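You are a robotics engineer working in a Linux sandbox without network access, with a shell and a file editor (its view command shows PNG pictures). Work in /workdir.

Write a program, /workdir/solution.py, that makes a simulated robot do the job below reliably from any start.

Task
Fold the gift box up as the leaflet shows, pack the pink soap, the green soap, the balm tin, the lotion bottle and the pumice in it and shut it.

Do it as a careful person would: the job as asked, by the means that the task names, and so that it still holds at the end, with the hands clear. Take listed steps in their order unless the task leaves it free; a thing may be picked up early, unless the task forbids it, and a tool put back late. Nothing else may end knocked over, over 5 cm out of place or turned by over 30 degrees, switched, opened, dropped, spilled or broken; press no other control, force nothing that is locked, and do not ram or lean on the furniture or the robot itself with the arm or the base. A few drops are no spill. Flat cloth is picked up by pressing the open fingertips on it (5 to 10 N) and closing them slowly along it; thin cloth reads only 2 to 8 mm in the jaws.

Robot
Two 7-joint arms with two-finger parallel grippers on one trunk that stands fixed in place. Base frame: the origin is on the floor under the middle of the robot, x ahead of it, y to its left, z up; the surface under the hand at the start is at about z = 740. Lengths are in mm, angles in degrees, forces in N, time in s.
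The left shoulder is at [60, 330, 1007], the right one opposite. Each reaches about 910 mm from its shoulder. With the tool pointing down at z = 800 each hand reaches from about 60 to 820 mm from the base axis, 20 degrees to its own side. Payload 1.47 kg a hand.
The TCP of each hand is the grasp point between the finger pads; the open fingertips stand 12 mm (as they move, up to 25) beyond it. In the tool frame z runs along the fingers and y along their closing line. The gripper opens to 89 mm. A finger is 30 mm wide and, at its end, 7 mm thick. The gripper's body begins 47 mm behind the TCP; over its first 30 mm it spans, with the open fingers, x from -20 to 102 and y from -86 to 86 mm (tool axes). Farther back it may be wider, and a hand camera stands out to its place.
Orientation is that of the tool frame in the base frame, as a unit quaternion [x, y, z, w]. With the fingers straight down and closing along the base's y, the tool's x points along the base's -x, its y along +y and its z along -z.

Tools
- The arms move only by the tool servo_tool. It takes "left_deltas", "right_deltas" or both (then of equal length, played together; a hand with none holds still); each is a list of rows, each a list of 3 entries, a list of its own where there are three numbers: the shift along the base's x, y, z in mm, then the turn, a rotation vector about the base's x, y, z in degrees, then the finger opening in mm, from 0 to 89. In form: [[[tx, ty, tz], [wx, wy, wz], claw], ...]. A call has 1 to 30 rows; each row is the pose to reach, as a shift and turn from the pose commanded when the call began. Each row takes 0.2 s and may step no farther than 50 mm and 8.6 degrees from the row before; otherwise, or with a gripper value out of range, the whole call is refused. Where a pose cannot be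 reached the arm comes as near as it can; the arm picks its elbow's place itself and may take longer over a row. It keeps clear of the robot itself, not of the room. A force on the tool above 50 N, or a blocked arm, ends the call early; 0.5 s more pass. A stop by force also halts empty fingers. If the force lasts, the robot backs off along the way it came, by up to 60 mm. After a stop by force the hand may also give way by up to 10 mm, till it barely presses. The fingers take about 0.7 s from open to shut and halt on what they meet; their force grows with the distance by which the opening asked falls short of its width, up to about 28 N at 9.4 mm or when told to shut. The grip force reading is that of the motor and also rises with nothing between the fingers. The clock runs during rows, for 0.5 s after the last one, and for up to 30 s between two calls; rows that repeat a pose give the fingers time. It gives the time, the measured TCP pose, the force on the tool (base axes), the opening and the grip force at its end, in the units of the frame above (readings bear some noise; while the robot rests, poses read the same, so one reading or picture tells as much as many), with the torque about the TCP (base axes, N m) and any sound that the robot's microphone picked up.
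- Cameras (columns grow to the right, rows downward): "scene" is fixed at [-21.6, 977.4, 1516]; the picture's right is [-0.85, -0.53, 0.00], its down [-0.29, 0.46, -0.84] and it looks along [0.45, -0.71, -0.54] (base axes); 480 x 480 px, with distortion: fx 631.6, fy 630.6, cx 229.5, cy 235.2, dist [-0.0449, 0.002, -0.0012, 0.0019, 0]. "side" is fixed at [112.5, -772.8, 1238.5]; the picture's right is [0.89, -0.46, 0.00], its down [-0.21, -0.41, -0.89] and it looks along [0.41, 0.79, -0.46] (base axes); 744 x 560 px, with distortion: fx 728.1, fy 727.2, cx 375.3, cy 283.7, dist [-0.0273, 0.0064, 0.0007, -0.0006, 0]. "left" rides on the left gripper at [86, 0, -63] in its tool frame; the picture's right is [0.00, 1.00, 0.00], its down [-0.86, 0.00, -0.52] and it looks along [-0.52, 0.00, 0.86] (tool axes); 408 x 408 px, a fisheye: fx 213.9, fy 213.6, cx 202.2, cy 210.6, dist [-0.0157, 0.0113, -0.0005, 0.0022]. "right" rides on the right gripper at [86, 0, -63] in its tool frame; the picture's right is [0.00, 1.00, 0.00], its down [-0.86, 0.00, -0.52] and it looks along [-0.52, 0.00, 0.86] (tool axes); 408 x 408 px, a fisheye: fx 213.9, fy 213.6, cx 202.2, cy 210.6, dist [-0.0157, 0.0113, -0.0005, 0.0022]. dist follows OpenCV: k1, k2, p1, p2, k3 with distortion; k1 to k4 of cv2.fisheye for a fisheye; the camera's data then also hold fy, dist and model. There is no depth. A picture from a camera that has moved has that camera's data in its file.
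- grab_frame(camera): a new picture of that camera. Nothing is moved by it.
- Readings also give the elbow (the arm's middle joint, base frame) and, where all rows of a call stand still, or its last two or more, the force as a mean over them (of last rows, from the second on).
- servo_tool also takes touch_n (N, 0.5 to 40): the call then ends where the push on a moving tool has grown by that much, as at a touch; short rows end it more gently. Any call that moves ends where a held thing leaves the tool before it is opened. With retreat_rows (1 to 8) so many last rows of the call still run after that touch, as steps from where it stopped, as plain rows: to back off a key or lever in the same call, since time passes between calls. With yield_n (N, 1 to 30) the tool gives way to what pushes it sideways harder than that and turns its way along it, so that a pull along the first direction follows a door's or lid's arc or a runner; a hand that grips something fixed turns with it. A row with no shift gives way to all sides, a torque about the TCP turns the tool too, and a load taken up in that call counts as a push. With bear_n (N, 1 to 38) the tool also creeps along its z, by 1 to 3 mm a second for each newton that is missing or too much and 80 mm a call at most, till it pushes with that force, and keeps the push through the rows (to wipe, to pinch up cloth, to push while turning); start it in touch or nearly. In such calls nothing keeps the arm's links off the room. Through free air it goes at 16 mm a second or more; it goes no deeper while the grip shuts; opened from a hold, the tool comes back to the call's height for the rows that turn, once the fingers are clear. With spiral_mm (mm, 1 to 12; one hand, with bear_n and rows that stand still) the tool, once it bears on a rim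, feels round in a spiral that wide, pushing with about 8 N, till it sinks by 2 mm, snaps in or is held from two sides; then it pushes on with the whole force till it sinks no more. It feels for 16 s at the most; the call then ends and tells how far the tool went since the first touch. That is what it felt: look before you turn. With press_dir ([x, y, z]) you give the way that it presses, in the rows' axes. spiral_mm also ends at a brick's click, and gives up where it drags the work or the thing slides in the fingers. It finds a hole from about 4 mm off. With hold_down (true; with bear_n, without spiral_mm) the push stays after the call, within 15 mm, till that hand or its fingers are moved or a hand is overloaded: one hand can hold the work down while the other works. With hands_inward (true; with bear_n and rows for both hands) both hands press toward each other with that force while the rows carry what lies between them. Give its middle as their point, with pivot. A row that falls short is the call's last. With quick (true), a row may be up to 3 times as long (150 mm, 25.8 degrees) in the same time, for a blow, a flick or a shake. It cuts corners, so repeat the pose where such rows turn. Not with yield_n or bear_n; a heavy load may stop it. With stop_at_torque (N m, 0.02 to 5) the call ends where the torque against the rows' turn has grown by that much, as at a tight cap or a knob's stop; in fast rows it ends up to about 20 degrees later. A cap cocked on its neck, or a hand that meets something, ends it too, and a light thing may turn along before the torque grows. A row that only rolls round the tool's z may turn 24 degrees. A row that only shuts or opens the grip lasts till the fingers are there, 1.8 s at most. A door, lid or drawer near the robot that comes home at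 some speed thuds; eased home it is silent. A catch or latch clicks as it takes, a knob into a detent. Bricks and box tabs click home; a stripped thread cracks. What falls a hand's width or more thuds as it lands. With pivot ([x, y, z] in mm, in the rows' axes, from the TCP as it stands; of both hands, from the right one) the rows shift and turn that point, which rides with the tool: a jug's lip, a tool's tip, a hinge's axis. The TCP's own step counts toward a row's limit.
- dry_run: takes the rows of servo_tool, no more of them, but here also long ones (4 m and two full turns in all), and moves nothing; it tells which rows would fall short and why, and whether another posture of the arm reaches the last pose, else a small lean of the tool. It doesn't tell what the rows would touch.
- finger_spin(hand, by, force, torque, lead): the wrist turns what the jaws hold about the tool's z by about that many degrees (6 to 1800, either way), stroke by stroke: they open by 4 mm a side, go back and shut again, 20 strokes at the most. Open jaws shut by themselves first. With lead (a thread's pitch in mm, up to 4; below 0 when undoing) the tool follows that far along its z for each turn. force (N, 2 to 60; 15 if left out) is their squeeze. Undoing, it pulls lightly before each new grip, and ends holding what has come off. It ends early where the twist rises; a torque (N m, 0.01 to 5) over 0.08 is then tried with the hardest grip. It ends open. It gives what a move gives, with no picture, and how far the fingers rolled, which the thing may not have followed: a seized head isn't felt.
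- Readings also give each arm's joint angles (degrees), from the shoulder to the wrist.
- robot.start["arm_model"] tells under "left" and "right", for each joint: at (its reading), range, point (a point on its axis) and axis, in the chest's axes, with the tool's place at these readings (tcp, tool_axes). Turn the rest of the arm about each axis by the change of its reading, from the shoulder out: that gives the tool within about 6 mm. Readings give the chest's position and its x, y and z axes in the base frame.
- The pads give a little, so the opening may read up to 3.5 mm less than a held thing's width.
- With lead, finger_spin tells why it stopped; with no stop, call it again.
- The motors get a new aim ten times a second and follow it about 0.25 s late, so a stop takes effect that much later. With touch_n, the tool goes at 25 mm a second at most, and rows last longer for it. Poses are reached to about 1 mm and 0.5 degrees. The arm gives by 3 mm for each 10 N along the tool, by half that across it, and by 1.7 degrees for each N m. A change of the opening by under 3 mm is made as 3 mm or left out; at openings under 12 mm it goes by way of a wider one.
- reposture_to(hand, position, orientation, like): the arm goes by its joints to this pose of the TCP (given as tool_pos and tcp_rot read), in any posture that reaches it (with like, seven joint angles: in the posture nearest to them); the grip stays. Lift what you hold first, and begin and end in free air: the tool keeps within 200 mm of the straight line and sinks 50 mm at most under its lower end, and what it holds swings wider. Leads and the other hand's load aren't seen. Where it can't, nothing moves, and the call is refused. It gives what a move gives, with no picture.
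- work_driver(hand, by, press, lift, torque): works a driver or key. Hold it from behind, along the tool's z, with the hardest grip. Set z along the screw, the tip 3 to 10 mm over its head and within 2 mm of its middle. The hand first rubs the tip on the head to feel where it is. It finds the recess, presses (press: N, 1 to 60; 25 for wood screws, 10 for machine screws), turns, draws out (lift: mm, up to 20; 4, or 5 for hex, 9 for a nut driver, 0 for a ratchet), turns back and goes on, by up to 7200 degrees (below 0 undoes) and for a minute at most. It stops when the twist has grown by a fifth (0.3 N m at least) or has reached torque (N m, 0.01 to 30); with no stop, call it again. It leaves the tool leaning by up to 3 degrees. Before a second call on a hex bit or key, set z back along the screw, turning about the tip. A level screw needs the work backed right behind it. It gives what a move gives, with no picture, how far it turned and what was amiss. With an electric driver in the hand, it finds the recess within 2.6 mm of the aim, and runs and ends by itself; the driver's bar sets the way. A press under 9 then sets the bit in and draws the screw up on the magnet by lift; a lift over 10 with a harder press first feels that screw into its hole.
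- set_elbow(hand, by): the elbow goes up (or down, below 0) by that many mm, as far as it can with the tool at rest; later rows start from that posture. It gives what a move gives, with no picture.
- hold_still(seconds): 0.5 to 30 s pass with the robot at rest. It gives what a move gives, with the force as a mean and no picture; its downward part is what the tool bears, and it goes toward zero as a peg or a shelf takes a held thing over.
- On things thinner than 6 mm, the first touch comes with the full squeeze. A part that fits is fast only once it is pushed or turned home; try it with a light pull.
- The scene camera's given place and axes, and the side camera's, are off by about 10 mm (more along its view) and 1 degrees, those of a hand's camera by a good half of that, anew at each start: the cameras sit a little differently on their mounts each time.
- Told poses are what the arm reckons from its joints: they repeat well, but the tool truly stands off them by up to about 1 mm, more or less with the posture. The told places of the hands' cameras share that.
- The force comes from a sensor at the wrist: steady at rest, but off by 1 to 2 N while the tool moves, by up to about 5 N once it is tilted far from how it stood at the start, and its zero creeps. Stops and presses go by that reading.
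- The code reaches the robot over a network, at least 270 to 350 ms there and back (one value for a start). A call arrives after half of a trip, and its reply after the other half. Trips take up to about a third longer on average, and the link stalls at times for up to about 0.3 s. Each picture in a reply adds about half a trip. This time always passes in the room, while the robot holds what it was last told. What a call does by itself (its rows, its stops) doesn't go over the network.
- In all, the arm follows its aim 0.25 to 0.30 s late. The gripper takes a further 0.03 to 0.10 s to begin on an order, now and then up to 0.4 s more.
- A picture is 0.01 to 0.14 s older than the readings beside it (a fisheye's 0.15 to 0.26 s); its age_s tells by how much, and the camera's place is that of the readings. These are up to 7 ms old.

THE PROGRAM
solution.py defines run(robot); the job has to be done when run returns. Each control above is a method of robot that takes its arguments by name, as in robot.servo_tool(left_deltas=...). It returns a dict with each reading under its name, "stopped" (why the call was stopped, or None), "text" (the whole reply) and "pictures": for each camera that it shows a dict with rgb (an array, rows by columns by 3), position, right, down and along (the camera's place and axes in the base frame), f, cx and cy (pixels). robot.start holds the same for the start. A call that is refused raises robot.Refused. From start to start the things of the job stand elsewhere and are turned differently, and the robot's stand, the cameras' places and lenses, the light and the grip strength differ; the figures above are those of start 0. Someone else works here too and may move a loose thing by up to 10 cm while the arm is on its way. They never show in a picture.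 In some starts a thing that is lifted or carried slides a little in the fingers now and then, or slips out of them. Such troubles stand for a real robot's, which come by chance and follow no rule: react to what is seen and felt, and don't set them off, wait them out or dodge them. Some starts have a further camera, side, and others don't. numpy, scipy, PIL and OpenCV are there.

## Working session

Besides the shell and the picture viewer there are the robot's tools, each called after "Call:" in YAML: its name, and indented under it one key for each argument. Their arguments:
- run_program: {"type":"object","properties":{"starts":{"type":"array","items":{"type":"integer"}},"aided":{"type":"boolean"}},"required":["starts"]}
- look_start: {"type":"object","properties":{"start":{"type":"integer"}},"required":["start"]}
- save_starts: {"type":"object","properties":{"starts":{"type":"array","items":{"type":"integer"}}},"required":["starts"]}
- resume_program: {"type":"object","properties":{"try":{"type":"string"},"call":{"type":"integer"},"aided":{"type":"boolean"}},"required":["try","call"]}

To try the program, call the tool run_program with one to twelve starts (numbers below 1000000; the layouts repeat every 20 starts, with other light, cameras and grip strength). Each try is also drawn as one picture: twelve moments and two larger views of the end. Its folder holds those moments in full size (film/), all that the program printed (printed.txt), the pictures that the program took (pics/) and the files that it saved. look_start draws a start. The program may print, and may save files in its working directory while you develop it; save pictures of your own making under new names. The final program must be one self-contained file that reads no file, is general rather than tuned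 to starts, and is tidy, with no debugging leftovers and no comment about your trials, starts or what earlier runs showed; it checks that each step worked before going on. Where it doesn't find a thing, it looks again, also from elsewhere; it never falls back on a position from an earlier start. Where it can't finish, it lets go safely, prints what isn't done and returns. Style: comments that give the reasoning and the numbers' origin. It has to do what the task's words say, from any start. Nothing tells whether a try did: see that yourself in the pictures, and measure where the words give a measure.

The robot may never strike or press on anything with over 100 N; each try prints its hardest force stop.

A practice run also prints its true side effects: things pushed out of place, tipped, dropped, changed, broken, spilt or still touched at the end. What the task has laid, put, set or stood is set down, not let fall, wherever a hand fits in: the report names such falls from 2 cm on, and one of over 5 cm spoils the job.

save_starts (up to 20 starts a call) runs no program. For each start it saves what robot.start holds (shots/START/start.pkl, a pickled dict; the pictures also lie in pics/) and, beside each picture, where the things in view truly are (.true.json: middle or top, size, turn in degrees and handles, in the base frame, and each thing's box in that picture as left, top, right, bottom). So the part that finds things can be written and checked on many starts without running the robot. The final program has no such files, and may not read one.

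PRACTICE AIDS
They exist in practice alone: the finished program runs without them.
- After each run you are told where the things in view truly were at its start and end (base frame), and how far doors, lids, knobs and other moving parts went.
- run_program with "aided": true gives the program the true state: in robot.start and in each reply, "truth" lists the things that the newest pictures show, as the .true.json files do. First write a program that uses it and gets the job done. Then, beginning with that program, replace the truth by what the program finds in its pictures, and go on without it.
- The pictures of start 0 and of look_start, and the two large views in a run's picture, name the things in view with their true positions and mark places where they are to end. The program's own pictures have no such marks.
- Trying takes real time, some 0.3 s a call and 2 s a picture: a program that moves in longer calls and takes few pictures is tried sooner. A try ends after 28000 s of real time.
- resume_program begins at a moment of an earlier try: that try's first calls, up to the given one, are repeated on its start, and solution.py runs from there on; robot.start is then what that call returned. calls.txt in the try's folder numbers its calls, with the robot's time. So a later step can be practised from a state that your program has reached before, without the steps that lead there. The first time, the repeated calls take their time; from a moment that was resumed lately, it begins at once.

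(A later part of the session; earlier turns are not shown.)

```bash
cd /workdir; cat src/25_room.py src/30_arms.py
```

```text
# ---------------------------------------------------------------- seeing the table and the things

def disc(cells):
    return cv2.getStructuringElement(cv2.MORPH_ELLIPSE, (cells, cells))


class Room:
    """What is around the box: the table's front edge, the low board with the things, the tall leaflet."""

    def __init__(self, views, box):
        self.plan = plan = Plan((480, 100), 620, 3.0)
        x, y = plan.points[:, 0, 0], plan.points[0, :, 1]
        seen = wood = white = 0
        steps = []
        for view in views:
            tones, clear = plan.of(view, view.tones()), plan.of(view, view.clear) > 0.99
            seen = seen + clear
            wood = wood + (clear & woody(tones))
            white = white + (clear & ~woody(tones) & (tones[..., 2] > -0.1))
            # The robot stands square to the table, so its edge is a step of colour all along one row.  The
            # floor may be wood too; steps are therefore weighed against those that the grain makes.
            step = np.roll(tones, 1, axis=0) - np.roll(tones, -1, axis=0)
            grain = step[clear & woody(tones) & (tones[..., 1] < 0.15) & (x > box.centre[0] - 60)[:, None]]
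            grain = grain[np.linalg.norm(grain, axis=1) < 0.2]
            if len(grain) > 500:
                step = np.linalg.norm(step @ np.linalg.cholesky(np.linalg.inv(np.cov(grain.T))), axis=2)
                usable = (plan.of(view, view.inside.astype(np.float32)) > 0.99) & (abs(y - box.centre[1]) < 350)
                usable &= (usable.sum(axis=1) > 100)[:, None]
                steps.append(np.ma.median(np.ma.masked_array(step, ~usable), axis=1))
        steps = np.ma.median(np.ma.array(steps), axis=0).filled(np.inf)
        grain = np.percentile(steps[(x > box.centre[0] - 60) & (x < box.centre[0] + 200)], 90)
        self.edge = x[(x < box.centre[0] - 60) & (steps > 1.7 * grain)].max(initial=150)

        free = ((2 * wood >= seen) & (seen > 0)).astype(np.uint8)
        free[x < self.edge + 10] = 1                      # the blank may hang over the edge
        free = cv2.morphologyEx(free, cv2.MORPH_CLOSE, disc(3))
        free = cv2.morphologyEx(free, cv2.MORPH_OPEN, disc(9))
        sheet = cv2.morphologyEx((2 * white > seen).astype(np.uint8), cv2.MORPH_CLOSE, disc(5))
        sheet[x < box.centre[0] + 150] = 0
        _, labels, stats, _ = cv2.connectedComponentsWithStats(sheet)
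        large = stats[labels, cv2.CC_STAT_AREA] * plan.step ** 2 > 6000     # more than any of the things
        tall = np.maximum.accumulate(sheet * large, axis=0).astype(np.uint8)
        self.low, self.tall = self.distances(free * (1 - tall)), self.distances(1 - tall)

    def distances(self, free):
        """How far each cell is from what is not free; below 0 inside of that."""
        inner, outer = (cv2.distanceTransform(mask, cv2.DIST_L2, 5) for mask in (1 - free, free))
        return np.minimum(outer - inner, 200) * self.plan.step

    def look_up(self, field, points):
        cells = np.round((points[..., :2] - self.plan.points[0, 0, :2]) / self.plan.step).astype(int)
        cells = np.clip(cells, 0, len(field) - 1)
        return field[cells[..., 0], cells[..., 1]]

    def clearance(self, points):
        """From the things on their board, which reach 30 mm up, and the leaflet, which leans back by 28 degrees."""
        height = points[..., 2] - TABLE
        low = np.hypot(np.maximum(self.look_up(self.low, points), 0), np.maximum(height - 30, 0))
        return np.minimum(low, self.look_up(self.tall, points) * cosd(28) + height * sind(28))


# Each thing's top as it shows in rectified pictures: length, width, the share of that rectangle that it
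# fills, its brightness, and how much darker it is just beyond its darker end, where the lotion has its cap.
LOOKS = {"pink soap": (58, 40, 0.92, 0.11, 0.8), "green soap": (58, 40, 0.92, 0.15, 0.8),
         "balm tin": (45, 44, 0.79, 0.12, 0.85), "lotion bottle": (62, 37, 0.90, 0.28, 1.2),
         "pumice": (61, 38, 0.82, 0.06, 0.62)}
LOOK_WEIGHTS = np.array([1, 1, 60, 15, 10])
THING_HEIGHT, BOARD_HEIGHT = 20.0, 9.0
Thing = namedtuple("Thing", "name misfit place yaw")


def find_things(view, centre, reach, base=BOARD_HEIGHT):
    """The things within `reach` of `centre` that lie `base` above the table, the surest first."""
    plan = Plan(centre, reach + 50, 1.0, base + THING_HEIGHT - 2)
    tones = plan.of(view, view.tones())
    ground = woody(tones) | (tones[..., 2] < -1.0) | (plan.of(view, view.inside.astype(np.float32)) < 0.5)
    # The tops are at least 0.35 brighter than the board beside them, even in shadow.  Wood and card are
    # given the board's brightness, so that a thing which has come to lie on them stands out as well.
    bright = np.where(ground, np.float32(-0.5), np.maximum(tones[..., 2], -0.75))
    raised = (cv2.morphologyEx(bright, cv2.MORPH_TOPHAT, np.ones((55, 55))) > 0.25) & ~ground
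    pink = (tones[..., 0] > -0.06) & (tones[..., 1] < -0.17)
    green = tones[..., 1] - tones[..., 0] > 0.02
    smooth = cv2.blur(tones[..., 2], (7, 7))
    found = []
    for names, mask in ((["pink soap"], pink), (["green soap"], green),
                        (["lotion bottle", "balm tin", "pumice"], ~pink & ~green)):
        mask = cv2.morphologyEx((mask & raised).astype(np.uint8), cv2.MORPH_OPEN, disc(3))
        outlines = cv2.findContours(mask, cv2.RETR_EXTERNAL, cv2.CHAIN_APPROX_NONE)[0]
        cv2.drawContours(mask, outlines, -1, 1, cv2.FILLED)           # fills the lettering
        mask = cv2.morphologyEx(mask, cv2.MORPH_OPEN, disc(13))       # clears the board's pale rim
        for outline in cv2.findContours(mask, cv2.RETR_EXTERNAL, cv2.CHAIN_APPROX_NONE)[0]:
            (column, row), (across, along), angle = cv2.minAreaRect(outline)
            length, width = max(along, across) + 1, min(along, across) + 1
            yaw = -angle if along > across else 90 - angle
            within = cv2.drawContours(np.zeros_like(mask), [outline], -1, 1, cv2.FILLED) > 0
            top = np.percentile(tones[within, 2], 80)
            beyond = np.array([-9, -6, -3, 3, 6, 9])
            ends = [column, row] + (beyond + np.sign(beyond) * length / 2)[:, None] * heading(yaw)[1::-1]
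            looks = np.array([length, width, within.sum() / (length * width), top, top - sample(smooth, ends).min()])
            misfit, name = min((np.linalg.norm((looks - LOOKS[name]) * LOOK_WEIGHTS), name) for name in names)
            place = plan.points[0, 0] + [row, column, 0]
            if misfit < 25 and np.linalg.norm(place[:2] - centre[:2]) < reach:
                found.append(Thing(name, misfit, place, yaw))
    return sorted(found, key=lambda thing: thing.misfit)


# ---------------------------------------------------------------- moving the arms

SHOULDER = {"left": np.array([60.0, 330.0, 1007.0]), "right": np.array([60.0, -330.0, 1007.0])}
# From the arm model: the two long links, and how far the wrist joint sits behind and beside the TCP.
UPPER_ARM, FOREARM, WRIST_BEHIND, WRIST_BESIDE = 297.7, 351.2, 247.0, 76.0
HALF_FINGER = 15.0
# Balls (x, y, z in the tool frame, and radius) that cover the gripper's body and its camera.
BODY_BALLS = [(0, s * y, z, r) for s in (-1, 1) for y, z, r in ((32, -72, 30), (26, -110, 36), (15, -145, 42))] + [
    (0, 0, -180, 42), (0, 0, -215, 42), (-45, 0, -115, 28), (94, 0, -77, 27), (60, 0, -100, 10)]

Pose = namedtuple("Pose", "tcp axes width")


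def tip_length(width):
    """How far the fingertips stand beyond the TCP; they swing on an arc as they open."""
    return np.interp(width, [0, 30, 45, 60, 75, 89], [23.6, 24.3, 23.8, 22.4, 19.3, 14.4])


def tip_pose(tip, axes, width=0.0):
    return Pose(tip - axes[:, 2] * tip_length(width), axes, width)


def shifted(pose, by):
    return pose._replace(tcp=pose.tcp + by)


def lifted(pose, height):
    """The pose with its fingertips at least `height` above the table."""
    return shifted(pose, UP * max(0.0, TABLE + height - pose.tcp[2] - pose.axes[2, 2] * tip_length(pose.width)))


class Arm:
    """How an arm stands at a pose, with its elbow where it was read or else up."""

    def __init__(self, hand, pose, elbow=None):
        shoulder, along = SHOULDER[hand], pose.axes[:, 2]
        wrist = neck = pose.tcp - WRIST_BEHIND * along
        for _ in range(2):
            span = np.linalg.norm(wrist - shoulder)
            out = (wrist - shoulder) / span
            bend = np.clip((UPPER_ARM ** 2 + span ** 2 - FOREARM ** 2) / (2 * UPPER_ARM * span), -1, 1)
            self.elbow = elbow if elbow is not None else shoulder + UPPER_ARM * (
                out * bend + unit(UP - out * out[2]) * math.sqrt(1 - bend ** 2))
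            ahead = unit(neck - self.elbow - along * ((neck - self.elbow) @ along))
            wrist = neck - WRIST_BESIDE * ahead
        span = np.linalg.norm(wrist - shoulder)
        # Reach to spare, short of a straight elbow and of one folded so far that the wrist meets the shoulder.
        self.spare = min(UPPER_ARM + FOREARM - 12 - span, span - 148)
        # The last joint is at zero when the camera points away from the elbow.
        self.roll = math.degrees(math.atan2(ahead @ pose.axes[:, 1], ahead @ pose.axes[:, 0]))
        self.azimuth = azimuth(wrist - shoulder)

        half = pose.width / 2
        gripper = np.array([(0, s * y, z, r) for s in (-1, 1) for y, z, r in (
            (half + 3, 12, 16), (half + 5, -15, 17), (32 + 0.76 * half, -45, 20))] + BODY_BALLS, float)
        gripper[:, :3] = pose.tcp + gripper[:, :3] @ pose.axes.T
        across = np.cross(along, ahead)
        self.balls = np.vstack([gripper, [[*(wrist + k * across), 52] for k in (-45, 0, 45)],
                                [[*(wrist + (self.elbow - wrist) * k / 5), 58] for k in range(1, 6)]])

    def gap(self, other):
        apart = np.linalg.norm(self.balls[:, None, :3] - other.balls[:, :3], axis=2)
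        return (apart - self.balls[:, None, 3] - other.balls[:, 3]).min()

    def clearance(self, room):
        return (room.clearance(self.balls[:, :3]) - self.balls[:, 3]).min()


class Rig:
    """The two arms: keeps the pose that each was last told, and cuts ways into rows."""

    def __init__(self, robot):
        self.robot, self.reading = robot, robot.start
        self.aim = {hand: self.measured(hand, min(89.0, robot.start[hand + "_width"])) for hand in HANDS}
        self.room = self.holder = None
        self.heard = ""

    def read(self, hand, name):
        return np.array(self.reading[f"{hand}_{name}"], float)

    def measured(self, hand, width):
        return Pose(self.read(hand, "tool_pos"), Rotation.from_quat(self.read(hand, "tcp_rot")).as_matrix(), width)

    def take_over(self, hand):
        """After a stop, a press or a shortfall, rows count from the measured pose."""
        self.aim[hand] = self.measured(hand, self.aim[hand].width)

    def tip(self, hand):
        pose = self.measured(hand, self.aim[hand].width)
        return pose.tcp + pose.axes[:, 2] * tip_length(pose.width)

    def force(self, hand):
        return self.read(hand, "contact_force")

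    def arm(self, hand):
        return Arm(hand, self.aim[hand], self.read(hand, "elbow"))

    def rows(self, hand, way, step=40, angle=8):
        """Poses through `way`, turning the camera round the side on which the last joint stays in range."""
        rows, start = [], self.aim[hand]
        roll = -SIGN[hand] * self.read(hand, "joint angles")[6]
        for goal in way:
            (camera, lean), (goal_camera, goal_lean) = split_axes(start.axes), split_axes(goal.axes)
            spin = wrap(goal_camera - camera)
            roll += spin - wrap(Arm(hand, goal).azimuth - Arm(hand, start).azimuth)
            if abs(roll) > 180 and abs(spin) > 20:
                spin, roll = spin - math.copysign(360, roll), wrap(roll)
            count = math.ceil(max(1, np.linalg.norm(goal.tcp - start.tcp) / step,
                                  math.hypot(spin, 1.1 * np.linalg.norm(goal_lean - lean)) / angle))
            rows += [Pose(start.tcp + (goal.tcp - start.tcp) * share,
                          turn(lean + (goal_lean - lean) * share) @ tool_axes(camera + spin * share), goal.width)
                     for share in np.arange(1, count + 1) / count]
            start = goal
        return rows

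    def play(self, ways, step=40, angle=8, **options):
        """Move one hand or both through their ways.  Returns whether a touch ended the move."""
        rows = {hand: self.rows(hand, way, step, angle) for hand, way in ways.items()}
        length = max(map(len, rows.values()))
        rows = {hand: poses + poses[-1:] * (length - len(poses)) for hand, poses in rows.items()}
        size = 20                                    # so many rows never add up to a half turn
        for first in range(0, length, size):
            self.reading = self.robot.servo_tool(**options, **{
                hand + "_deltas": [[(pose.tcp - self.aim[hand].tcp).tolist(),
                                    turn_vector(pose.axes @ self.aim[hand].axes.T).tolist(), float(pose.width)]
                                   for pose in poses[first:first + size]] for hand, poses in rows.items()})
            text, stopped = self.reading["text"], self.reading["stopped"]
            self.heard += " ".join(line for line in text.splitlines() if line.startswith("heard"))
            short = "out of reach" in text
            for hand, poses in rows.items():
                self.aim[hand] = poses[first:first + size][-1]
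                if stopped or short or "bear_n" in options:
                    self.take_over(hand)
            if stopped and "touch_n" in options:
                return True
            if stopped or short:
                raise Upset(stopped or "a pose was out of reach")
        return False

    def go(self, hand, *way, **options):
        return self.play({hand: way}, **options)

    def shift(self, hand, by, **options):
        return self.go(hand, shifted(self.aim[hand], by), **options)

    def grip(self, hand, width):
        self.go(hand, self.aim[hand]._replace(width=width))

    def bear(self, hand, force, direction, rows=8, **options):
        self.go(hand, *[self.aim[hand]] * rows, bear_n=force, press_dir=direction.tolist(), **options)

    def wait(self, seconds):
        self.reading = self.robot.hold_still(seconds=seconds)

    def rise(self, hand, height):
        """Straight up, which also ends a hold; the robot then counts rows from where it has come to."""
        self.take_over(hand)
        self.go(hand, shifted(self.aim[hand], UP * 8), lifted(shifted(self.aim[hand], UP * 8), height))
        self.take_over(hand)
        if self.holder == hand:
            self.holder = None

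    def spare_along(self, hand, way):
        """The least room, in mm, that the arm has on this way: from the other arm, the things and its limits."""
        other, spare = self.arm(OTHER[hand]), []
        for pose in self.rows(hand, way):
            arm = Arm(hand, pose)
            spare += [arm.gap(other), arm.spare + 20] + ([arm.clearance(self.room) + 15] if self.room else [])
        return min(spare)

    def parking(self, hand):
        """Out on the hand's own side, where the other arm never comes."""
        return tip_pose(np.array([380, -SIGN[hand] * 520, TABLE + 230]), tool_axes(-SIGN[hand] * 90))

    def travel(self, hand, goal, height):
        """Up, across with the fingertips at `height` or above, and down to `goal`; round the other arm."""
        first, last = lifted(self.aim[hand], height), lifted(goal, height)
        aside = lifted(self.parking(hand), height)._replace(width=first.width)
        detours = [[], [first._replace(axes=last.axes)], [last._replace(axes=first.axes)],
                   [aside._replace(axes=first.axes), aside._replace(axes=last.axes)]]
        best = (-np.inf, None)
        for detour in detours:
            way = [first, *detour, last] + self.descent(last, goal)
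            best = max(best, (self.spare_along(hand, way), way), key=lambda pair: pair[0])
            if best[0] > 15:
                break
            if self.holder is None and self.make_way(OTHER[hand], height):
                return self.travel(hand, goal, height)
        if best[0] < -5:
            raise Upset(f"there is no clear way for the {hand} hand")
        self.go(hand, *best[1])

    @staticmethod
    def descent(start, goal):
        """The last rows are short, so that the arm does not swing past the goal."""
        return [shifted(goal, UP * above) for above in (42, 20, 7, 0) if goal.tcp[2] + above < start.tcp[2] - 1]

    def approach(self, hand, goal):
        """Across at the present height and down to a goal that is near."""
        above = shifted(goal, UP * max(0, self.aim[hand].tcp[2] - goal.tcp[2]))
        self.go(hand, above, *self.descent(above, goal))

    def make_way(self, hand, height):
        """Take a free hand out to its parking place without turning it.  Returns whether it had to move."""
        pose, place = self.aim[hand], self.parking(hand).tcp
        if np.linalg.norm(pose.tcp[:2] - place[:2]) < 30:
            return False
        camera = split_axes(pose.axes)[0]
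        roll = -SIGN[hand] * self.read(hand, "joint angles")[6]
        swing = wrap(azimuth(place - SHOULDER[hand]) - Arm(hand, pose).azimuth)
        camera += np.clip(roll - swing, -150, 150) - (roll - swing)
        self.go(hand, lifted(pose, height), lifted(Pose(place, tool_axes(camera), pose.width), height))
        return True

    def jump(self, hand, goal):
        """Go by the joints, through free air, into the posture with the elbow up that Arm reckons with."""
        arm, side = Arm(hand, goal), -SIGN[hand]
        like = [-side * arm.azimuth, 20, 0, 90, 0, 70, side * arm.roll]
        try:
            self.reading = self.robot.reposture_to(hand=hand, position=goal.tcp.tolist(), like=like,
                                                   orientation=Rotation.from_matrix(goal.axes).as_quat().tolist())
            self.take_over(hand)
        except self.robot.Refused:
            self.go(hand, goal._replace(width=self.aim[hand].width))

    def straighten(self, hand):
        """The arm picks its elbow's place itself; where that has wandered off, bring it back up."""
        if np.linalg.norm(self.read(hand, "elbow") - Arm(hand, self.aim[hand]).elbow) > 110:
            self.make_way(hand, 230)
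            self.jump(hand, self.parking(hand))
```

```bash
cd /workdir; cat src/40_steps.py
```

```text
# ---------------------------------------------------------------- the steps

HOVER = 115.0       # fingertips this high pass over the walls, and their camera takes in the whole box


class Stance(namedtuple("Stance", "hand x y z camera lean toward width", defaults=(0, 0, 0))):
    """A hand's pose in the box frame: its fingertips' place, its axes as in tool_axes, and its opening."""

    def at(self, box):
        axes = tool_axes(box.yaw + self.camera, self.lean, box.yaw + self.toward)
        return tip_pose(box.at(self.x, self.y, self.z), axes, self.width)


class Step:
    """One fold, or another piece of the job.

    stances:  the poses that it needs room for; the hand looks from above the first
    folds:    the angles at which it leaves its creases
    outcomes: the states, good and bad, that the pictures afterwards have to tell apart
    least:    the angle from which on the crease of the step's name counts as folded
    """

    def __init__(self, name, hand, stances, folds, least):
        self.name, self.hand, self.stances, self.folds, self.least = name, hand, stances, folds, least
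        self.outcomes = [{name: angle} for angle in range(0, 121, 8)]
        self.made = False

    def done(self, box):
        return self.made and box.folds[self.name] >= self.least


class Flap(Step):
    """Lift a panel by its cut edge, with the side of a fingertip, and fold it over to `final`."""

    def __init__(self, name, hand, crease, length, final, rest, least, push=(12, 12), dwell=0, lever=0.72):
        self.crease, self.out, self.length, self.lever = crease, PANELS[name][2], length, lever * length
        self.hand, self.final, self.push, self.dwell = hand, final, push, dwell
        stances = [self.finger(length + 7, 0), self.pressing(min(final, 140)), self.pressing(final)]
        super().__init__(name, hand, stances, {name: rest}, least)

    def finger(self, out, z):
        """The finger with its inner face `out` from the crease."""
        return Stance(self.hand, *(self.crease + (out + HALF_FINGER) * heading(self.out)[:2]), z, self.out)

    def pressing(self, angle):
        """The finger with its lower edge on the outer face of the panel, when that stands at `angle`."""
        return self.finger(self.lever * cosd(angle) + CARD / 2 * sind(angle),
                           self.lever * sind(angle) + CARD / 2 * (1 - cosd(angle)))

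    def raise_edge(self, rig, box):
        """Nothing fits under the card, so friction has to carry its edge: push on it and go along its arc."""
        hand, length, out, along = self.hand, self.length, box.toward(self.out), box.toward(self.out + 90)
        first = box.folds[self.name] if box.folds[self.name] > 12 else 0
        edge, z = length * cosd(first), length * sind(first) - 6
        rig.approach(hand, self.finger(length + 7, max(z, 9)).at(box))
        zero = rig.force(hand)
        if not first:
            rig.shift(hand, -13 * UP, touch_n=2.5, step=2.5)
            z = rig.tip(hand)[2] - TABLE - 0.4
            if abs(z) > 2.5:
                raise Upset(f"the finger did not meet the table beside the {self.name}")
        rig.go(hand, self.finger(edge + 6, z).at(box), self.finger(edge - 4, z).at(box), step=2.5)
        for _ in range(4):
            force = rig.force(hand) - zero
            missing = self.push[0] - force @ out + 0.5 * max(0, force[2])     # less the friction on the table
            if missing < 2:
                break
            rig.shift(hand, -out * min(4, missing / 2), step=2)
        # Up to about 50 degrees the edge cannot slide on the finger, and a level push would only jam it.
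        start, angles = rig.aim[hand], [first] + [angle for angle in (4, 10, 18, 30, 45, 62) if angle > first]
        for low, high in zip(angles, angles[1:]):
            rig.go(hand, *[shifted(start, out * (length * cosd(angle) - edge) + UP * length * (sind(angle) - sind(first)))
                           for angle in np.linspace(low, high, 4)[1:]])
            force = rig.force(hand) - zero
            if high < 45 and force @ out < self.push[0] / 4:
                raise Upset(f"the edge of the {self.name} slipped off the finger")
            # Keep up the push, and give way sideways; the arm's stiffness is about 2.5 and 5 N/mm there.
            push = self.push[high >= 10] * cosd(high) if high < 45 else 0
            start = shifted(start, along * np.clip(force @ along / 5, -1, 1)
                            - out * np.clip((push - force @ out) / 2.5, -1.5, 3.5))

    def work(self, job):
        rig, box = job.rig, job.box
        self.raise_edge(rig, box)
        arc = [self.pressing(angle).at(box) for angle in np.linspace(90, self.final, 1 + (self.final - 82) // 8)]
        rig.go(self.hand, *arc, step=7)
        if self.dwell:
            rig.wait(self.dwell)         # a crease that is held over sets farther
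        rig.go(self.hand, *arc[::-1], self.finger(self.length + 7, self.lever).at(box), step=15)


class Ear(Step):
    """Sweep an ear of a raised side inward with a fingertip, round its upright crease."""

    def __init__(self, side, end, final, rest, least, dwell=0):
        self.hand, self.end, self.final, self.dwell = side, 1 if end == "back" else -1, final, dwell
        name = f"{side} {end} ear"
        super().__init__(name, side, [self.finger(0, 30), self.finger(80), self.finger(115), self.finger(final)],
                         {name: rest}, least)

    def finger(self, angle, gap=0):
        """On the ear's outer face 34 mm from its crease: low, where a loose side gives least, and rising
        a little, which keeps the ear's corner off the floor."""
        off = HALF_FINGER + gap
        x = SIDE_X - 34 * sind(angle) + off * cosd(angle)
        y = self.end * (EAR_Y + 34 * cosd(angle) + off * sind(angle)) + CARD / 2
        return Stance(self.hand, SIGN[self.hand] * x, y, np.interp(angle, [30, 110], [8, 12]), 90 - 90 * SIGN[self.hand])

    def work(self, job):
        rig, box = job.rig, job.box
        first = np.clip(box.folds[self.name] - 35, 0, 45)
        rig.approach(self.hand, self.finger(first, 0 if first else 30).at(box))
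        # An ear takes about 1 N.
        if rig.go(self.hand, *[self.finger(angle).at(box) for angle in np.linspace(first, self.final, 14)], touch_n=10):
            rig.go(self.hand, self.finger(45, 10).at(box), step=10)
            raise Upset(f"the {self.name} caught on something")
        if self.dwell:
            rig.wait(self.dwell)
        rig.go(self.hand, *[self.finger(angle).at(box) for angle in np.linspace(self.final, 45, 9)], step=10)


class Upright(Step):
    """Folding its ears leaves a side leaning out by 5 degrees more; a push up to upright undoes that."""

    def __init__(self, side):
        self.beside = Stance(side, SIGN[side] * (SIDE_X + HALF_FINGER + 24), 0, 7, 90 - 90 * SIGN[side])
        super().__init__(side + " side", side, [self.beside], {}, 0)
        self.outcomes = []

    def work(self, job):
        rig, box = job.rig, job.box
        rig.approach(self.hand, self.beside.at(box))
        rig.shift(self.hand, -25 * SIGN[self.hand] * box.X, touch_n=6, step=4)
        rig.go(self.hand, self.beside.at(box), step=10)


class FrontWall(Flap):
    """Stand the front wall up, roll the inner wall over the ears and snap its tabs into the floor."""

    CREASED = {"wall top": 3, "inner wall": 58}
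    SPRUNG = [{"front wall": 52, **CREASED}, {"front wall": 52, "wall top": 31, "inner wall": 72}]
    LOCKED = {"front wall": 89.5, "wall top": 80.5, "inner wall": 98.5, "left side": 89, "right side": 89,
              "left front ear": 89.6, "right front ear": 89.6}
    # The fingertip's way (Y, z): over the wall, round the inner crease at 32 mm from it, then off the
    # inner wall's edge and after it into the corner.
    OVER = [(-91, 59), (-75, 64), (-55, 71), (-36, 62), (-22, 55)]
    DOWN = [(-22, 42), (-27, 31), (-31, 20), (-35, 10), (-40, 5), (-54, 4.5)]

    def __init__(self):
        # Of the strip's two inner creases, the one that yields first takes nearly all of a fold.  That has to
        # be the farther one, or the tabs drag on the floor; a hard push along the card picks it out.  The wall
        # is then lifted by the bend that this leaves, since the whole strip would buckle.
        self.inner = Flap("inner wall", "right", (0, INNER_Y), INNER_Y - INNER_EDGE, 135, 58, 40, push=(12, 25))
        super().__init__("front wall", "right", (0, -WALL_Y), -WALL_Y - INNER_Y + 0.4, 90, 89.5, 80, lever=0.62)
        self.ridge = Stance("left", -78, -70, 64, 90, 35, 180)
        self.stances = self.inner.stances + [self.rolling(-22, 55), self.ridge]
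        self.folds = self.LOCKED
        flat = {"front wall": 0, "wall top": 0, "inner wall": 0}
        self.outcomes = [{**flat, **folds} for folds in ({}, self.CREASED, *self.SPRUNG, self.LOCKED)]

    @staticmethod
    def rolling(y, z):
        return Stance("right", 25, y, z, -90)       # off the middle, which leaves room for the other hand

    def roll(self, job):
        rig, box = job.rig, job.box
        if box.folds["inner wall"] < self.inner.least:
            self.inner.work(job)
        rig.approach("right", self.finger(self.length + 35, 9).at(box))
        self.raise_edge(rig, box)
        rig.go("right", self.pressing(90).at(box), step=7)
        rig.go("right", *[self.rolling(*place).at(box) for place in self.OVER], step=5)
        # It takes up to 20 N.  An ear that has been drawn inward blocks the way, and springs back when let go.
        if rig.go("right", *[self.rolling(*place).at(box) for place in self.DOWN], touch_n=30, step=3):
            raise Upset("the inner wall is blocked")

    def work(self, job):
        rig, box = job.rig, job.box
        rig.heard = ""
        if box.folds["front wall"] < self.least:
            self.roll(job)
        else:                                       # wedged just short of its slots
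            rig.go("right", lifted(self.rolling(-25, 5).at(box), job.height()))
            rig.approach("right", self.rolling(-25, 5).at(box))
            rig.go("right", self.rolling(*self.DOWN[-1]).at(box), touch_n=20, step=3)
        rig.bear("right", 15, -box.Y)
        # This finger now keeps the wall from springing back, and holds the box down in the other's stead.
        rig.bear("right", 20, -UP, rows=12, hold_down=True)
        rig.rise("left", 75)
        rig.holder = "right"
        rig.go("left", *[self.ridge._replace(**place).at(box) for place in (
            {"x": -85, "y": 40, "z": 85}, {"x": -85, "z": 85}, {})], step=25)
        rig.shift("left", -14 * UP, touch_n=3, step=3)
        for force in (12, 20, 30, 37):
            if rig.heard.count("click") < 2:
                rig.bear("left", force, -UP)
        rig.rise("left", 85)
        rig.rise("right", 0)
        rig.shift("right", 25 * box.Y + 10 * UP)
        if "click" not in rig.heard:
            raise Upset("the tabs did not click")


class BackWall(Step):
    """Take the lid by a wing and swing it up with the back wall.  That springs back to about 39 degrees."""

    def __init__(self):
        self.wide = Stance("right", WING_X + 8, 185, 16, 90, 8, 90, 70)
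        super().__init__("back wall", "right", [self.wide, self.pinching(45), self.pinching(89)], {"back wall": 39}, 25)

    def pinching(self, angle):
        y, z = self.wide.y - WALL_Y, self.wide.z - CARD / 2
        return Stance("right", WING_X, WALL_Y + y * cosd(angle) - z * sind(angle),
                      CARD / 2 + y * sind(angle) + z * cosd(angle), 90, self.wide.lean - angle, 90)

    def work(self, job):
        rig, box = job.rig, job.box
        rig.approach("right", self.wide.at(box))
        pinch = self.pinching(0).at(box)
        rig.go("right", *[pinch._replace(width=width) for width in (40, 20, 0)])
        rig.grip("right", 0)
        if not 1 < rig.read("right", "width") < 7:
            rig.grip("right", 70)
            raise Upset("the jaws missed the wing")
        rig.go("right", *[self.pinching(angle).at(box) for angle in np.linspace(0, 89, 20)], step=12)
        rig.wait(8)
        rig.go("right", *[self.pinching(angle).at(box) for angle in np.linspace(89, 45, 7)], step=12)
        free = shifted(rig.aim["right"], 8 * box.X)._replace(width=70)
        rig.go("right", free, free, free, free)
        rig.shift("right", -70 * free.axes[:, 2])


class Pack(Step):
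    """Put a thing into its place in the box."""

    def __init__(self, name, width, x, y, camera):
        self.width, self.slot = width, Stance("right", x, y, CARD + 1, camera, width=width - 10)
        super().__init__(name, "right", [self.slot], {}, 0)
        self.outcomes = []

    def done(self, box):
        return self.made

    def work(self, job):
        rig = job.rig
        thing, base = job.find(self.name)
        pose = job.grasp(thing, base, self.width + 24)
        rig.travel("right", lifted(pose, base + 45), job.height())
        # Someone may have moved it meanwhile.
        if not any(np.linalg.norm(seen.place - thing.place) < 9 and seen.name == self.name
                   for seen in find_things(job.look("right"), thing.place, 30, base)):
            raise Upset(f"the {self.name} is no longer where it was seen")
        if rig.go("right", pose, touch_n=5, step=5) and rig.tip("right")[2] > TABLE + base + 8:
            raise Upset(f"the fingers met something beside the {self.name}")
        rig.grip("right", self.slot.width)
        if abs(rig.read("right", "width") - self.width) > 4:
            rig.grip("right", pose.width)
            raise Upset(f"the jaws missed the {self.name}")
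        job.carry(self.slot)
        rig.shift("right", -UP * 30, touch_n=3, step=3)
        rig.grip("right", self.width + 6)
        rig.rise("right", 70)
        if self.name not in job.look_inside():
            raise Upset(f"the {self.name} is not to be seen in the box")


class Shut(Step):
    """Squeeze the wings in from both sides, lead the lid down by them, and press it home."""

    def __init__(self):
        ends = [self.squeezing(hand, *angles, x=x) for hand in HANDS[::-1]
                for angles, x in (((39, 0), 136), ((90, 0), 91), ((90, 62), 125))]
        super().__init__("lid", "right", ends + [self.pressing(91)], {
            "back wall": 90, "lid": 90, "left wing": 88, "right wing": 88}, 80)
        self.outcomes = [{"back wall": wall, "lid": lid} for wall in range(30, 91, 10) for lid in range(0, 91, 10)]

    @staticmethod
    def squeezing(hand, wall, lid, x, above=26.0, drift=0.0):
        """A fingertip's inner edge at `x`, on the wing 100 mm from the lid's crease and `above` its face."""
        height = LID_Y - WALL_Y
        y = WALL_Y + height * cosd(wall) + 100 * cosd(wall + lid) - above * sind(wall + lid) - drift
        z = CARD / 2 + height * sind(wall) + 100 * sind(wall + lid) + above * cosd(wall + lid)
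        outward = 90 - 90 * SIGN[hand]
        # Leaning out by 8 degrees, only the tip touches, and the lid can turn about it.
        return Stance(hand, SIGN[hand] * (x + HALF_FINGER * cosd(8)), y, z - HALF_FINGER * sind(8), outward, 8, outward)

    @staticmethod
    def pressing(lid):
        """A finger on top of the lid, 116 mm from its crease, with the back wall upright."""
        return Stance("left", -10, WALL_Y - 116 * sind(lid) + HALF_FINGER + CARD / 2 * cosd(lid),
                      50 + 116 * cosd(lid) + CARD / 2 * sind(lid), 90)

    def lead_down(self, job):
        rig, box = job.rig, job.box
        wall, lid = box.folds["back wall"], box.folds["lid"]

        def both(places):
            rig.play({hand: [self.squeezing(hand, *place).at(box) for place in places] for hand in HANDS}, step=9)

        for hand in HANDS[::-1]:
            rig.travel(hand, self.squeezing(hand, wall, lid, 136, 12).at(box), job.height())
        # In along the arc of the wings' edges, to 1 mm past upright.
        both([(wall, lid, WING_X + 39 * cosd(angle), 26 + 39 * (sind(angle) - 1)) for angle in (40, 50, 60, 70, 80, 88)]
             + [(wall, lid, WING_X - 1)])
        both([(angle, lid, WING_X - 1) for angle in np.linspace(wall, 90, 17)])
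        # Drawing forward all the while keeps the back wall upright against the ears; the box slides along.
        both([(90, angle, WING_X - 1, 26, (angle - lid) / 3) for angle in np.linspace(lid, 62, 19)])
        both([(90, 62, x, 26, (62 - lid) / 3) for x in (97, 125)])
        job.box = box.moved(*box.at(0, (lid - 62) / 3)[:2], box.yaw).folded({**self.folds, "lid": 60})

    def work(self, job):
        rig = job.rig
        if job.box.folds["lid"] < 50:
            self.lead_down(job)
            job.inspect([self])
            if job.box.folds["lid"] < 50 or job.box.folds["back wall"] < 78:
                raise Upset("the wings did not go in")
        box = job.box
        rig.travel("left", self.pressing(42).at(box), job.height())
        rig.go("left", *[self.pressing(angle).at(box) for angle in np.linspace(42, 91, 12)], touch_n=12, step=6)
        if rig.tip("left")[2] > TABLE + 54:
            raise Upset("the lid does not go home")


class Group(namedtuple("Group", "holder force steps")):
    """Steps that are done under one hold: the holding finger's stance and how hard it presses."""


def side_step(side, hand):
    # Folded to 144 degrees for 10 s, a side stays at 83.  Leaning out more, it would lift its ears above
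    # the front wall; upright, it would let them scrape on the floor.
    return Flap(side + " side", hand, (SIGN[side] * SIDE_X, 0), SIDE_LENGTH, 144, 83, 70, dwell=10)


def floor_hold(hand, side, y=0, swing=0):
    """On the floor and leaning away from the side that is worked on."""
    away = 90 + 90 * SIGN[side] + swing
    return Stance(hand, -SIGN[side] * 30, y, CARD, away, 20, away)


def first_sides():
    """The flat blank cannot be slid, so one side has to be raised wherever it lies: all the ways to do that."""
    return [Group(floor_hold(OTHER[hand], side, y, swing), 28, [side_step(side, hand)])
            for swing in (0, 40, -40, 80, -80) for y in (0, 35, -35) for side in HANDS for hand in (side, OTHER[side])]


def later_groups(first):
    """The rest of the leaflet's steps, after the side named `first` is up."""
    second = OTHER[first]

    def ears(side):
        return [Ear(side, end, 155, 80, 55) for end in ("front", "back")] + [Upright(side)]

    def wing(side):
        # A wing has to stay springy, as the lid is led by it: folded no farther than upright, it rests at 44.
        # The back ear is folded again now that the side stands firm, or the lid's wing would land on it.
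        return [Flap(side + " wing", side, (SIGN[side] * WING_X, 205), WING_LENGTH - 1, 90, 44, 28, push=(11, 11)),
                Ear(side, "back", 158, 91, 55, dwell=2)]

    # The flap has to rest past upright to find its way in behind the front wall.
    flap = Flap("flap", "left", (0, FLAP_Y), FLAP_LENGTH + 0.5, 172, 99, 80, push=(13, 13), dwell=5)
    return [
        Group(floor_hold(first, second), 28, [side_step(second, second)] + ears(second)),
        Group(floor_hold(second, first), 24, ears(first)),
        Group(Stance("left", 0, 48, CARD, 118, 28, 118), 28, [FrontWall()]),
        Group(Stance("right", 40, 172, CARD, -40, 30, -22), 34, [flap] + wing("left")),
        Group(Stance("left", -20, 190, CARD, 180, 25, 180), 30, wing("right")),
        Group(floor_hold("left", "right", -10), 25, [BackWall()]),
        # Three in front and two behind, clear of where the wings and the flap will come down.
        Group(None, 0, [Pack("pink soap", 38, -54, -26, -90), Pack("green soap", 38, 54, -26, -90),
                        Pack("balm tin", 44, 46, 35, -90), Pack("lotion bottle", 32, -36, 33, 180),
                        Pack("pumice", 38, 0, -22, -90)]),
        Group(None, 0, [Shut()])]
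```

```bash
cd /workdir; cat src/50_plan.py src/60_job.py
```

```text
# ---------------------------------------------------------------- where to work

def arm_spare(arm, room):
    """In mm; a degree of the last joint's travel, which ends at 175, counts for two."""
    return min(arm.spare, 2 * (160 - abs(arm.roll)), arm.clearance(room) - 8)


def spares(group, box, room):
    """Everything that this group of steps could run short of with the box here, in mm."""
    yield room.clearance(box.place()).min() - 8
    holder = group.holder and Arm(group.holder.hand, group.holder.at(box))
    if holder:
        yield arm_spare(holder, room)
    for step in group.steps:
        for stance in step.stances:
            arm = Arm(stance.hand, stance.at(box))
            yield arm_spare(arm, room)
            if holder and stance.hand != group.holder.hand:
                yield 3 * (arm.gap(holder) - 5)
            if stance.z == 0:                            # the finger feels for the table there
                yield box.at(stance.x, stance.y)[0] - room.edge - 25
        yield Arm(step.hand, lifted(step.stances[0].at(box), HOVER)).spare + 8


def spare(group, box, room, floor=-np.inf):
    """The least of the spares; the count is cut short once that is under `floor`."""
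    # The floor stays on the table, and well on it where nothing holds it; each hand stays on its own side.
    least = min(box.at(x, y)[0] for x in (-SIDE_X, SIDE_X) for y in (-WALL_Y, WALL_Y)) - room.edge
    least = min(least + (10 if group.holder else -30), 3 * (42 - abs(wrap(box.yaw + 78))))
    for value in spares(group, box, room):
        least = min(least, value)
        if least < floor:
            break
    return least


def work_places(groups, box, room):
    """Poses for the box, the best first: room for as many of the next groups as can be, and the most of it."""
    rated = []
    for x in room.edge + np.arange(80, 321, 20):
        for y in range(60, 381, 20):
            for yaw in range(-108, -41, 11):
                trial, least, count = box.moved(x, y, yaw), 20, 0
                for group in groups:
                    value = spare(group, trial, room, 4 if count else -30)
                    if value >= 4 or not count:
                        least = min(least, value)
                    if value < 4:
                        break
                    count += 1
                    trial = trial.folded({name: angle for step in group.steps for name, angle in step.folds.items()})
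                cost = np.linalg.norm(trial.centre - box.centre) / 30 + abs(yaw + 80) / 10
                rated.append((count + min(least, 20) / 10 - cost / 20, least, box.moved(x, y, yaw)))
    return [(least, place) for _, least, place in sorted(rated, key=lambda row: -row[0])]


def drag_plan(box, goal, room):
    """The best way to drag the box to `goal` by a raised side: its spare, the jaws' stance and the box's poses."""
    start, end = np.array([*box.centre[:2], box.yaw]), np.array([*goal.centre[:2], box.yaw + wrap(goal.yaw - box.yaw)])
    allowed = min(room.clearance(box.place()).min() - 3, 8)
    plans = []
    for corner in (start, [*end[:2], start[2]], [*start[:2], end[2]]):
        way = [box.moved(*pose) for pose in (*np.linspace(start, corner, 7), *np.linspace(corner, end, 7))]
        clear = min(room.clearance(place.place()).min() for place in way) - allowed
        for side in (side for side in HANDS if box.folds[side + " side"] > 55):
            for stance in (Stance(hand, SIGN[side] * SIDE_X, 0, 22, camera) for hand in HANDS for camera in (-90, 90)):
                arms = [Arm(stance.hand, stance.at(place)) for place in way]
                if max(abs(np.diff([arm.roll for arm in arms]))) < 90:
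                    least = min(clear + 3, *(arm_spare(arm, room) for arm in arms))
                    plans.append((min(least, 3) + 0.01 * min(least, 30) + (stance.hand == side) - len(plans) / 100,
                                  least, stance, way))
    return max(plans, key=lambda plan: plan[0], default=(0, -np.inf, None, None))[1:]


# ---------------------------------------------------------------- the job

class Job:
    def __init__(self, robot):
        self.robot, self.rig = robot, Rig(robot)
        self.mounts = {hand: np.zeros(7) for hand in HANDS}
        self.box = self.room = None
        self.locked, self.seen, self.groups = set(), {}, []

    def look(self, hand):
        self.rig.go(hand, self.rig.aim[hand])        # pictures lag by up to 0.26 s, so rest a moment first
        return View(hand, self.robot.grab_frame(camera=hand)["pictures"][hand], self.mounts[hand])

    def height(self):
        """At which the fingertips can travel anywhere over the box."""
        return max(HOVER, self.box.place()[:, 2].max() - TABLE + 45)

    def survey(self):
        """Find the blank, and calibrate each hand's camera on it from all round."""
        rig = self.rig
        rig.jump("right", Pose(np.array([400.0, -330, 1020]), tool_axes(-90), 89))
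        views = {hand: [] for hand in HANDS}
        self.box = Box(450, 170, -70)
        for hand in HANDS:
            for x, y in ((0, 0), (-60, 120), (60, -120)):
                if hand == "left":
                    rig.travel(hand, Pose(self.box.at(0, 60, 280) + [x - 70, y, 0], tool_axes(180), 89), 200)
                    view = self.look(hand)
                    self.box = fit_box([view], search_box(view, self.box, 250, 180))
                    views[hand] = [view]
                middle = self.box.at(0, 60, 270)
                places = {"left": [(-40, 110, 90), (40, 30, 0), (-20, 330, 90)],
                          "right": [(-30, -400, -90), (-40, -130, -90), (70, -160, 0), (-90, -110, 170)]}[hand]
                for dx, dy, camera in places:
                    tcp = middle + [dx, dy, 0]
                    while Arm(hand, Pose(tcp, tool_axes(camera), 89)).spare < 15:
                        tcp += 10 * unit(SHOULDER[hand] + [300, 0, 0] - tcp)
                    rig.travel(hand, Pose(tcp, tool_axes(camera), 89), 200)
                    views[hand].append(self.look(hand))
                near = views[hand][1]
                self.box = fit_box(views[hand], fit_box([near], search_box(near, self.box, 130, 30)),
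                                   mount=self.mounts[hand], widths=(12, 8, 5, 3, 3))
                # Had someone moved the blank between two of the pictures, they would not agree.
                if all(hits >= 0.6 * due for hits, due in (agreement([view], self.box) for view in views[hand])) \
                        and agreement(views[hand], self.box)[0] > 200:
                    break
                views[hand], self.mounts[hand][:] = [], 0
            else:
                raise Failed("the flat box was not found")
            rig.make_way(hand, 230)
            rig.straighten(hand)
        self.room = rig.room = Room(views["left"] + views["right"], self.box)
        for view in views["right"][:2]:
            self.note(find_things(view, view.position, 350))

    def note(self, things):
        """Keep the likeliest place of each thing; the leaflet and the floor make look-alikes."""
        for thing in things[::-1]:
            if thing.misfit < 12 and thing.place[0] > self.room.edge and self.room.look_up(self.room.tall, thing.place) > 0:
                self.seen[thing.name] = thing.place

    def locate(self, views, steps=()):
        """Fit the box to the views, after telling how these steps came out.  Returns whether it is there."""
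        for wide in (False, True):
            box = search_box(views[-1], self.box, 130, 24) if wide else self.box
            if steps:
                box = fit_box(views, box, widths=(9, 5))
            for step in steps:
                if step.outcomes:
                    box = likeliest(views, box, step.outcomes)
            box = fit_box(views, box, {name: 5 for name, angle in box.folds.items() if angle > 5 and name not in self.locked})
            hits, due = agreement(views, box)
            if hits > 30 and hits > (0.55 if wide else 0.72) * due:
                self.box = box
                return True
        return False

    def inspect(self, steps=()):
        """Let go, and look at the box from both sides."""
        rig = self.rig
        for hand in sorted(HANDS, key=lambda hand: hand == rig.holder):
            rig.rise(hand, self.height())
        for higher in (0, 90):
            views = []
            for hand in sorted(HANDS, key=lambda hand: -abs(rig.tip(hand)[1] - self.box.centre[1])):
                rig.straighten(hand)
                outward = -SIGN[hand] * 90
                tip = self.box.at(0, 40, max(170, self.height()) + higher) + heading(outward) * (125 + higher)
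                rig.travel(hand, tip_pose(tip, tool_axes(outward, 15, outward)), self.height())
                views.append(self.look(hand))
            if self.locate(views, steps):
                return
        raise Failed("the box is not to be found any more")

    def make_room(self, groups):
        """Drag the box by a raised side to where the next steps can be done, unless they can be done here."""
        rig = self.rig
        for _ in range(3):
            box, here = self.box, spare(groups[0], self.box, self.room)
            if here >= 0:
                return
            for least, goal in work_places(groups, box, self.room)[:60]:
                free, stance, way = drag_plan(box, goal, self.room)
                if least > here + 4 and free >= 0:
                    break
            else:
                return
            # The side leans outward; the jaws come down over the middle of the part that they take.
            side = "right side" if stance.x > 0 else "left side"
            wide = stance._replace(x=stance.x + math.copysign(30 * cosd(box.folds[side]), stance.x), width=44).at(box)
            rig.travel(stance.hand, lifted(wide, 60), self.height())
            if rig.spare_along(stance.hand, [stance.at(place) for place in way]) < 15:
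                rig.make_way(OTHER[stance.hand], self.height())
            if not rig.go(stance.hand, wide, touch_n=5, step=5):
                rig.grip(stance.hand, 0)
                if 1 < rig.read(stance.hand, "width") < 7:
                    rig.go(stance.hand, *[shifted(stance.at(place), UP) for place in way[1:]], step=15, angle=4)
                rig.grip(stance.hand, 34)
            self.box = way[-1]
            self.inspect()

    def hold(self, stance, force):
        """Press a fingertip on the card and leave it there.  Leaning, it touches with its edge."""
        rig, hand = self.rig, stance.hand
        pose = shifted(stance.at(self.box), UP * HALF_FINGER * sind(stance.lean))
        rig.travel(hand, lifted(pose, 62), self.height())
        if not rig.go(hand, shifted(pose, 9 * UP), touch_n=5, step=5):
            rig.go(hand, shifted(pose, -9 * UP), touch_n=3, step=3)
        if abs(rig.read(hand, "tool_pos")[2] - pose.tcp[2]) > 6:
            raise Upset("the holding finger did not come down on the card")
        rig.bear(hand, force, -UP, hold_down=True, yield_n=1)
        rig.holder = hand

    def carry_out(self, group):
        rig = self.rig
        if group.holder:
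            self.hold(group.holder, group.force)
        for step in group.steps:
            if step.done(self.box):
                continue
            if group.holder:
                # Seen from right above the spot, the camera's remaining errors matter least.
                rig.travel(step.hand, lifted(step.stances[0].at(self.box), self.height()), self.height())
                if not self.locate([self.look(step.hand)]) or np.linalg.norm(
                        self.box.local(rig.tip(rig.holder))[:2] - group.holder[1:3]) > 12:
                    raise Upset("the box is not under the holding finger as planned")
            step.work(self)
            step.made, self.box = True, self.box.folded(step.folds)

    def finish(self, choices, later=()):
        """Do one of these groups, the one with the most room, until the pictures show all its steps done."""
        for _ in range(6):
            if len(choices) > 1:
                group = max(choices, key=lambda group: min(20, *spares(group, self.box, self.room)))
            else:
                group = choices[0]
            steps = [step for step in group.steps if not step.done(self.box)]
            try:
                if len(choices) == 1:
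                    self.make_room([group, *later])
                self.carry_out(group)
            except Upset as upset:
                print("trying again:", upset)
                self.let_go()
            self.inspect(steps)
            if all(step.done(self.box) for step in group.steps):
                return group
        raise Failed("gave up at the " + next(step.name for step in group.steps if not step.done(self.box)))

    def let_go(self):
        """After an upset: open jaws that hold the card, and come clear."""
        for hand in HANDS:
            self.rig.take_over(hand)
            if self.rig.aim[hand].width < 1 < self.rig.read(hand, "width"):
                self.rig.grip(hand, 34)

    def find(self, name):
        """Look for a thing from right above: where it was last seen, else wherever the right hand can see."""
        rig = self.rig
        edge = self.room.edge
        for spot in [None, (edge + 230, -200), (edge + 230, self.box.centre[1] - 80), (edge + 130, -400), (edge + 350, -330)]:
            if spot:
                rig.travel("right", self.overhead(np.array([*spot, TABLE]), 260), self.height())
                view = self.look("right")
                self.note(find_things(view, view.position, 350))
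            for _ in range(2):
                if name not in self.seen:
                    break
                place = self.seen.pop(name)
                base = BOARD_HEIGHT if self.room.look_up(self.room.low, place) < 0 else 0
                rig.travel("right", self.overhead(place, self.height()), self.height())
                things = find_things(self.look("right"), place, 160, base)
                self.note(things)
                self.near = things
                for thing in things:
                    if thing.name == name and thing.misfit < 12 and np.linalg.norm(thing.place[:2] - place[:2]) < 35:
                        return thing, base
        raise Failed(f"the {name} was not found")

    def overhead(self, place, height):
        """A pose of the right hand with its camera over `place`, from the side that suits the arm best."""
        poses = [tip_pose(np.array([*(place - 70 * heading(camera))[:2], TABLE + height]), tool_axes(camera), 89)
                 for camera in range(-180, 180, 30)]
        arms = [Arm("right", pose) for pose in poses]
        return max(zip(poses, arms), key=lambda pair: min(arm_spare(pair[1], self.room), 30) - abs(pair[1].roll - 60) / 20)[0]

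    def grasp(self, thing, base, width):
        """The pose in which to take a thing across its width, with the fingertips 3 mm above its ground."""
        cameras = range(0, 360, 15) if thing.name == "balm tin" else (thing.yaw, thing.yaw + 180)
        others = np.array([other.place[:2] for other in self.near if np.linalg.norm(other.place - thing.place) > 20] + [[0, 0]])
        raised = self.box.place()

        def merit(pose):
            arm = Arm("right", pose)
            beside = np.linalg.norm(arm.balls[[0, 3], None, :2] - others, axis=2).min() - 45
            walls = (np.linalg.norm(arm.balls[:, None, :3] - raised, axis=2) - arm.balls[:, 3:]).min()
            return min(20, arm.spare, 2 * (160 - abs(arm.roll)), beside, walls) - abs(arm.roll - 60) / 50

        return max((tip_pose(np.array([*thing.place[:2], TABLE + base + 3]), tool_axes(camera), width) for camera in cameras),
                   key=merit)

    def carry(self, slot):
        """Low, so that a thing which slips out falls little: beside the box first, then over its wall."""
        rig, box = self.rig, self.box
        low, high = BOARD_HEIGHT + THING_HEIGHT + 16, 66
        above = lifted(slot.at(box), high)
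        if np.abs(box.local(rig.tip("right"))[:2]).max() > SIDE_X:
            first, beside = lifted(rig.aim["right"], low), slot._replace(x=SIDE_X + 75, z=low).at(box)
            raised = box.place()
            if min((np.linalg.norm(arm.balls[:, None, :3] - raised, axis=2) - arm.balls[:, 3:]).min() for arm in
                   (Arm("right", pose) for pose in rig.rows("right", [first, beside]))) < 12:
                low = high = self.height()
            rig.go("right", lifted(first, low), step=15)
            rig.go("right", lifted(beside, low), step=30)
        rig.go("right", lifted(rig.aim["right"], high), lifted(above, high), above, lifted(slot.at(box), 32), step=20)

    def look_inside(self):
        """The names of the things that lie in the box."""
        self.rig.travel("right", Stance("right", 20, 40, 140, -90, 8, -45, 89).at(self.box), 140)
        view = self.look("right")
        self.locate([view])
        things = find_things(view, self.box.centre, 130, CARD)
        self.note(things)
        return [thing.name for thing in things if (abs(self.box.local(thing.place)[:2]) < [SIDE_X, WALL_Y]).all()]

    def run(self):
        self.survey()
        self.go_on()

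    def go_on(self):
        if not self.groups:
            self.groups = later_groups(self.finish(first_sides()).steps[0].name.split()[0])
        while self.groups:
            group = self.finish(self.groups[:1], self.groups[1:])
            if isinstance(group.steps[0], FrontWall):
                self.box, self.locked = self.box.folded(FrontWall.LOCKED), set(FrontWall.LOCKED)
            self.groups.pop(0)


def run(robot):
    job = Job(robot)
    try:
        job.run()
    except (Failed, Upset, robot.Refused) as error:
        print("not done:", error)
```

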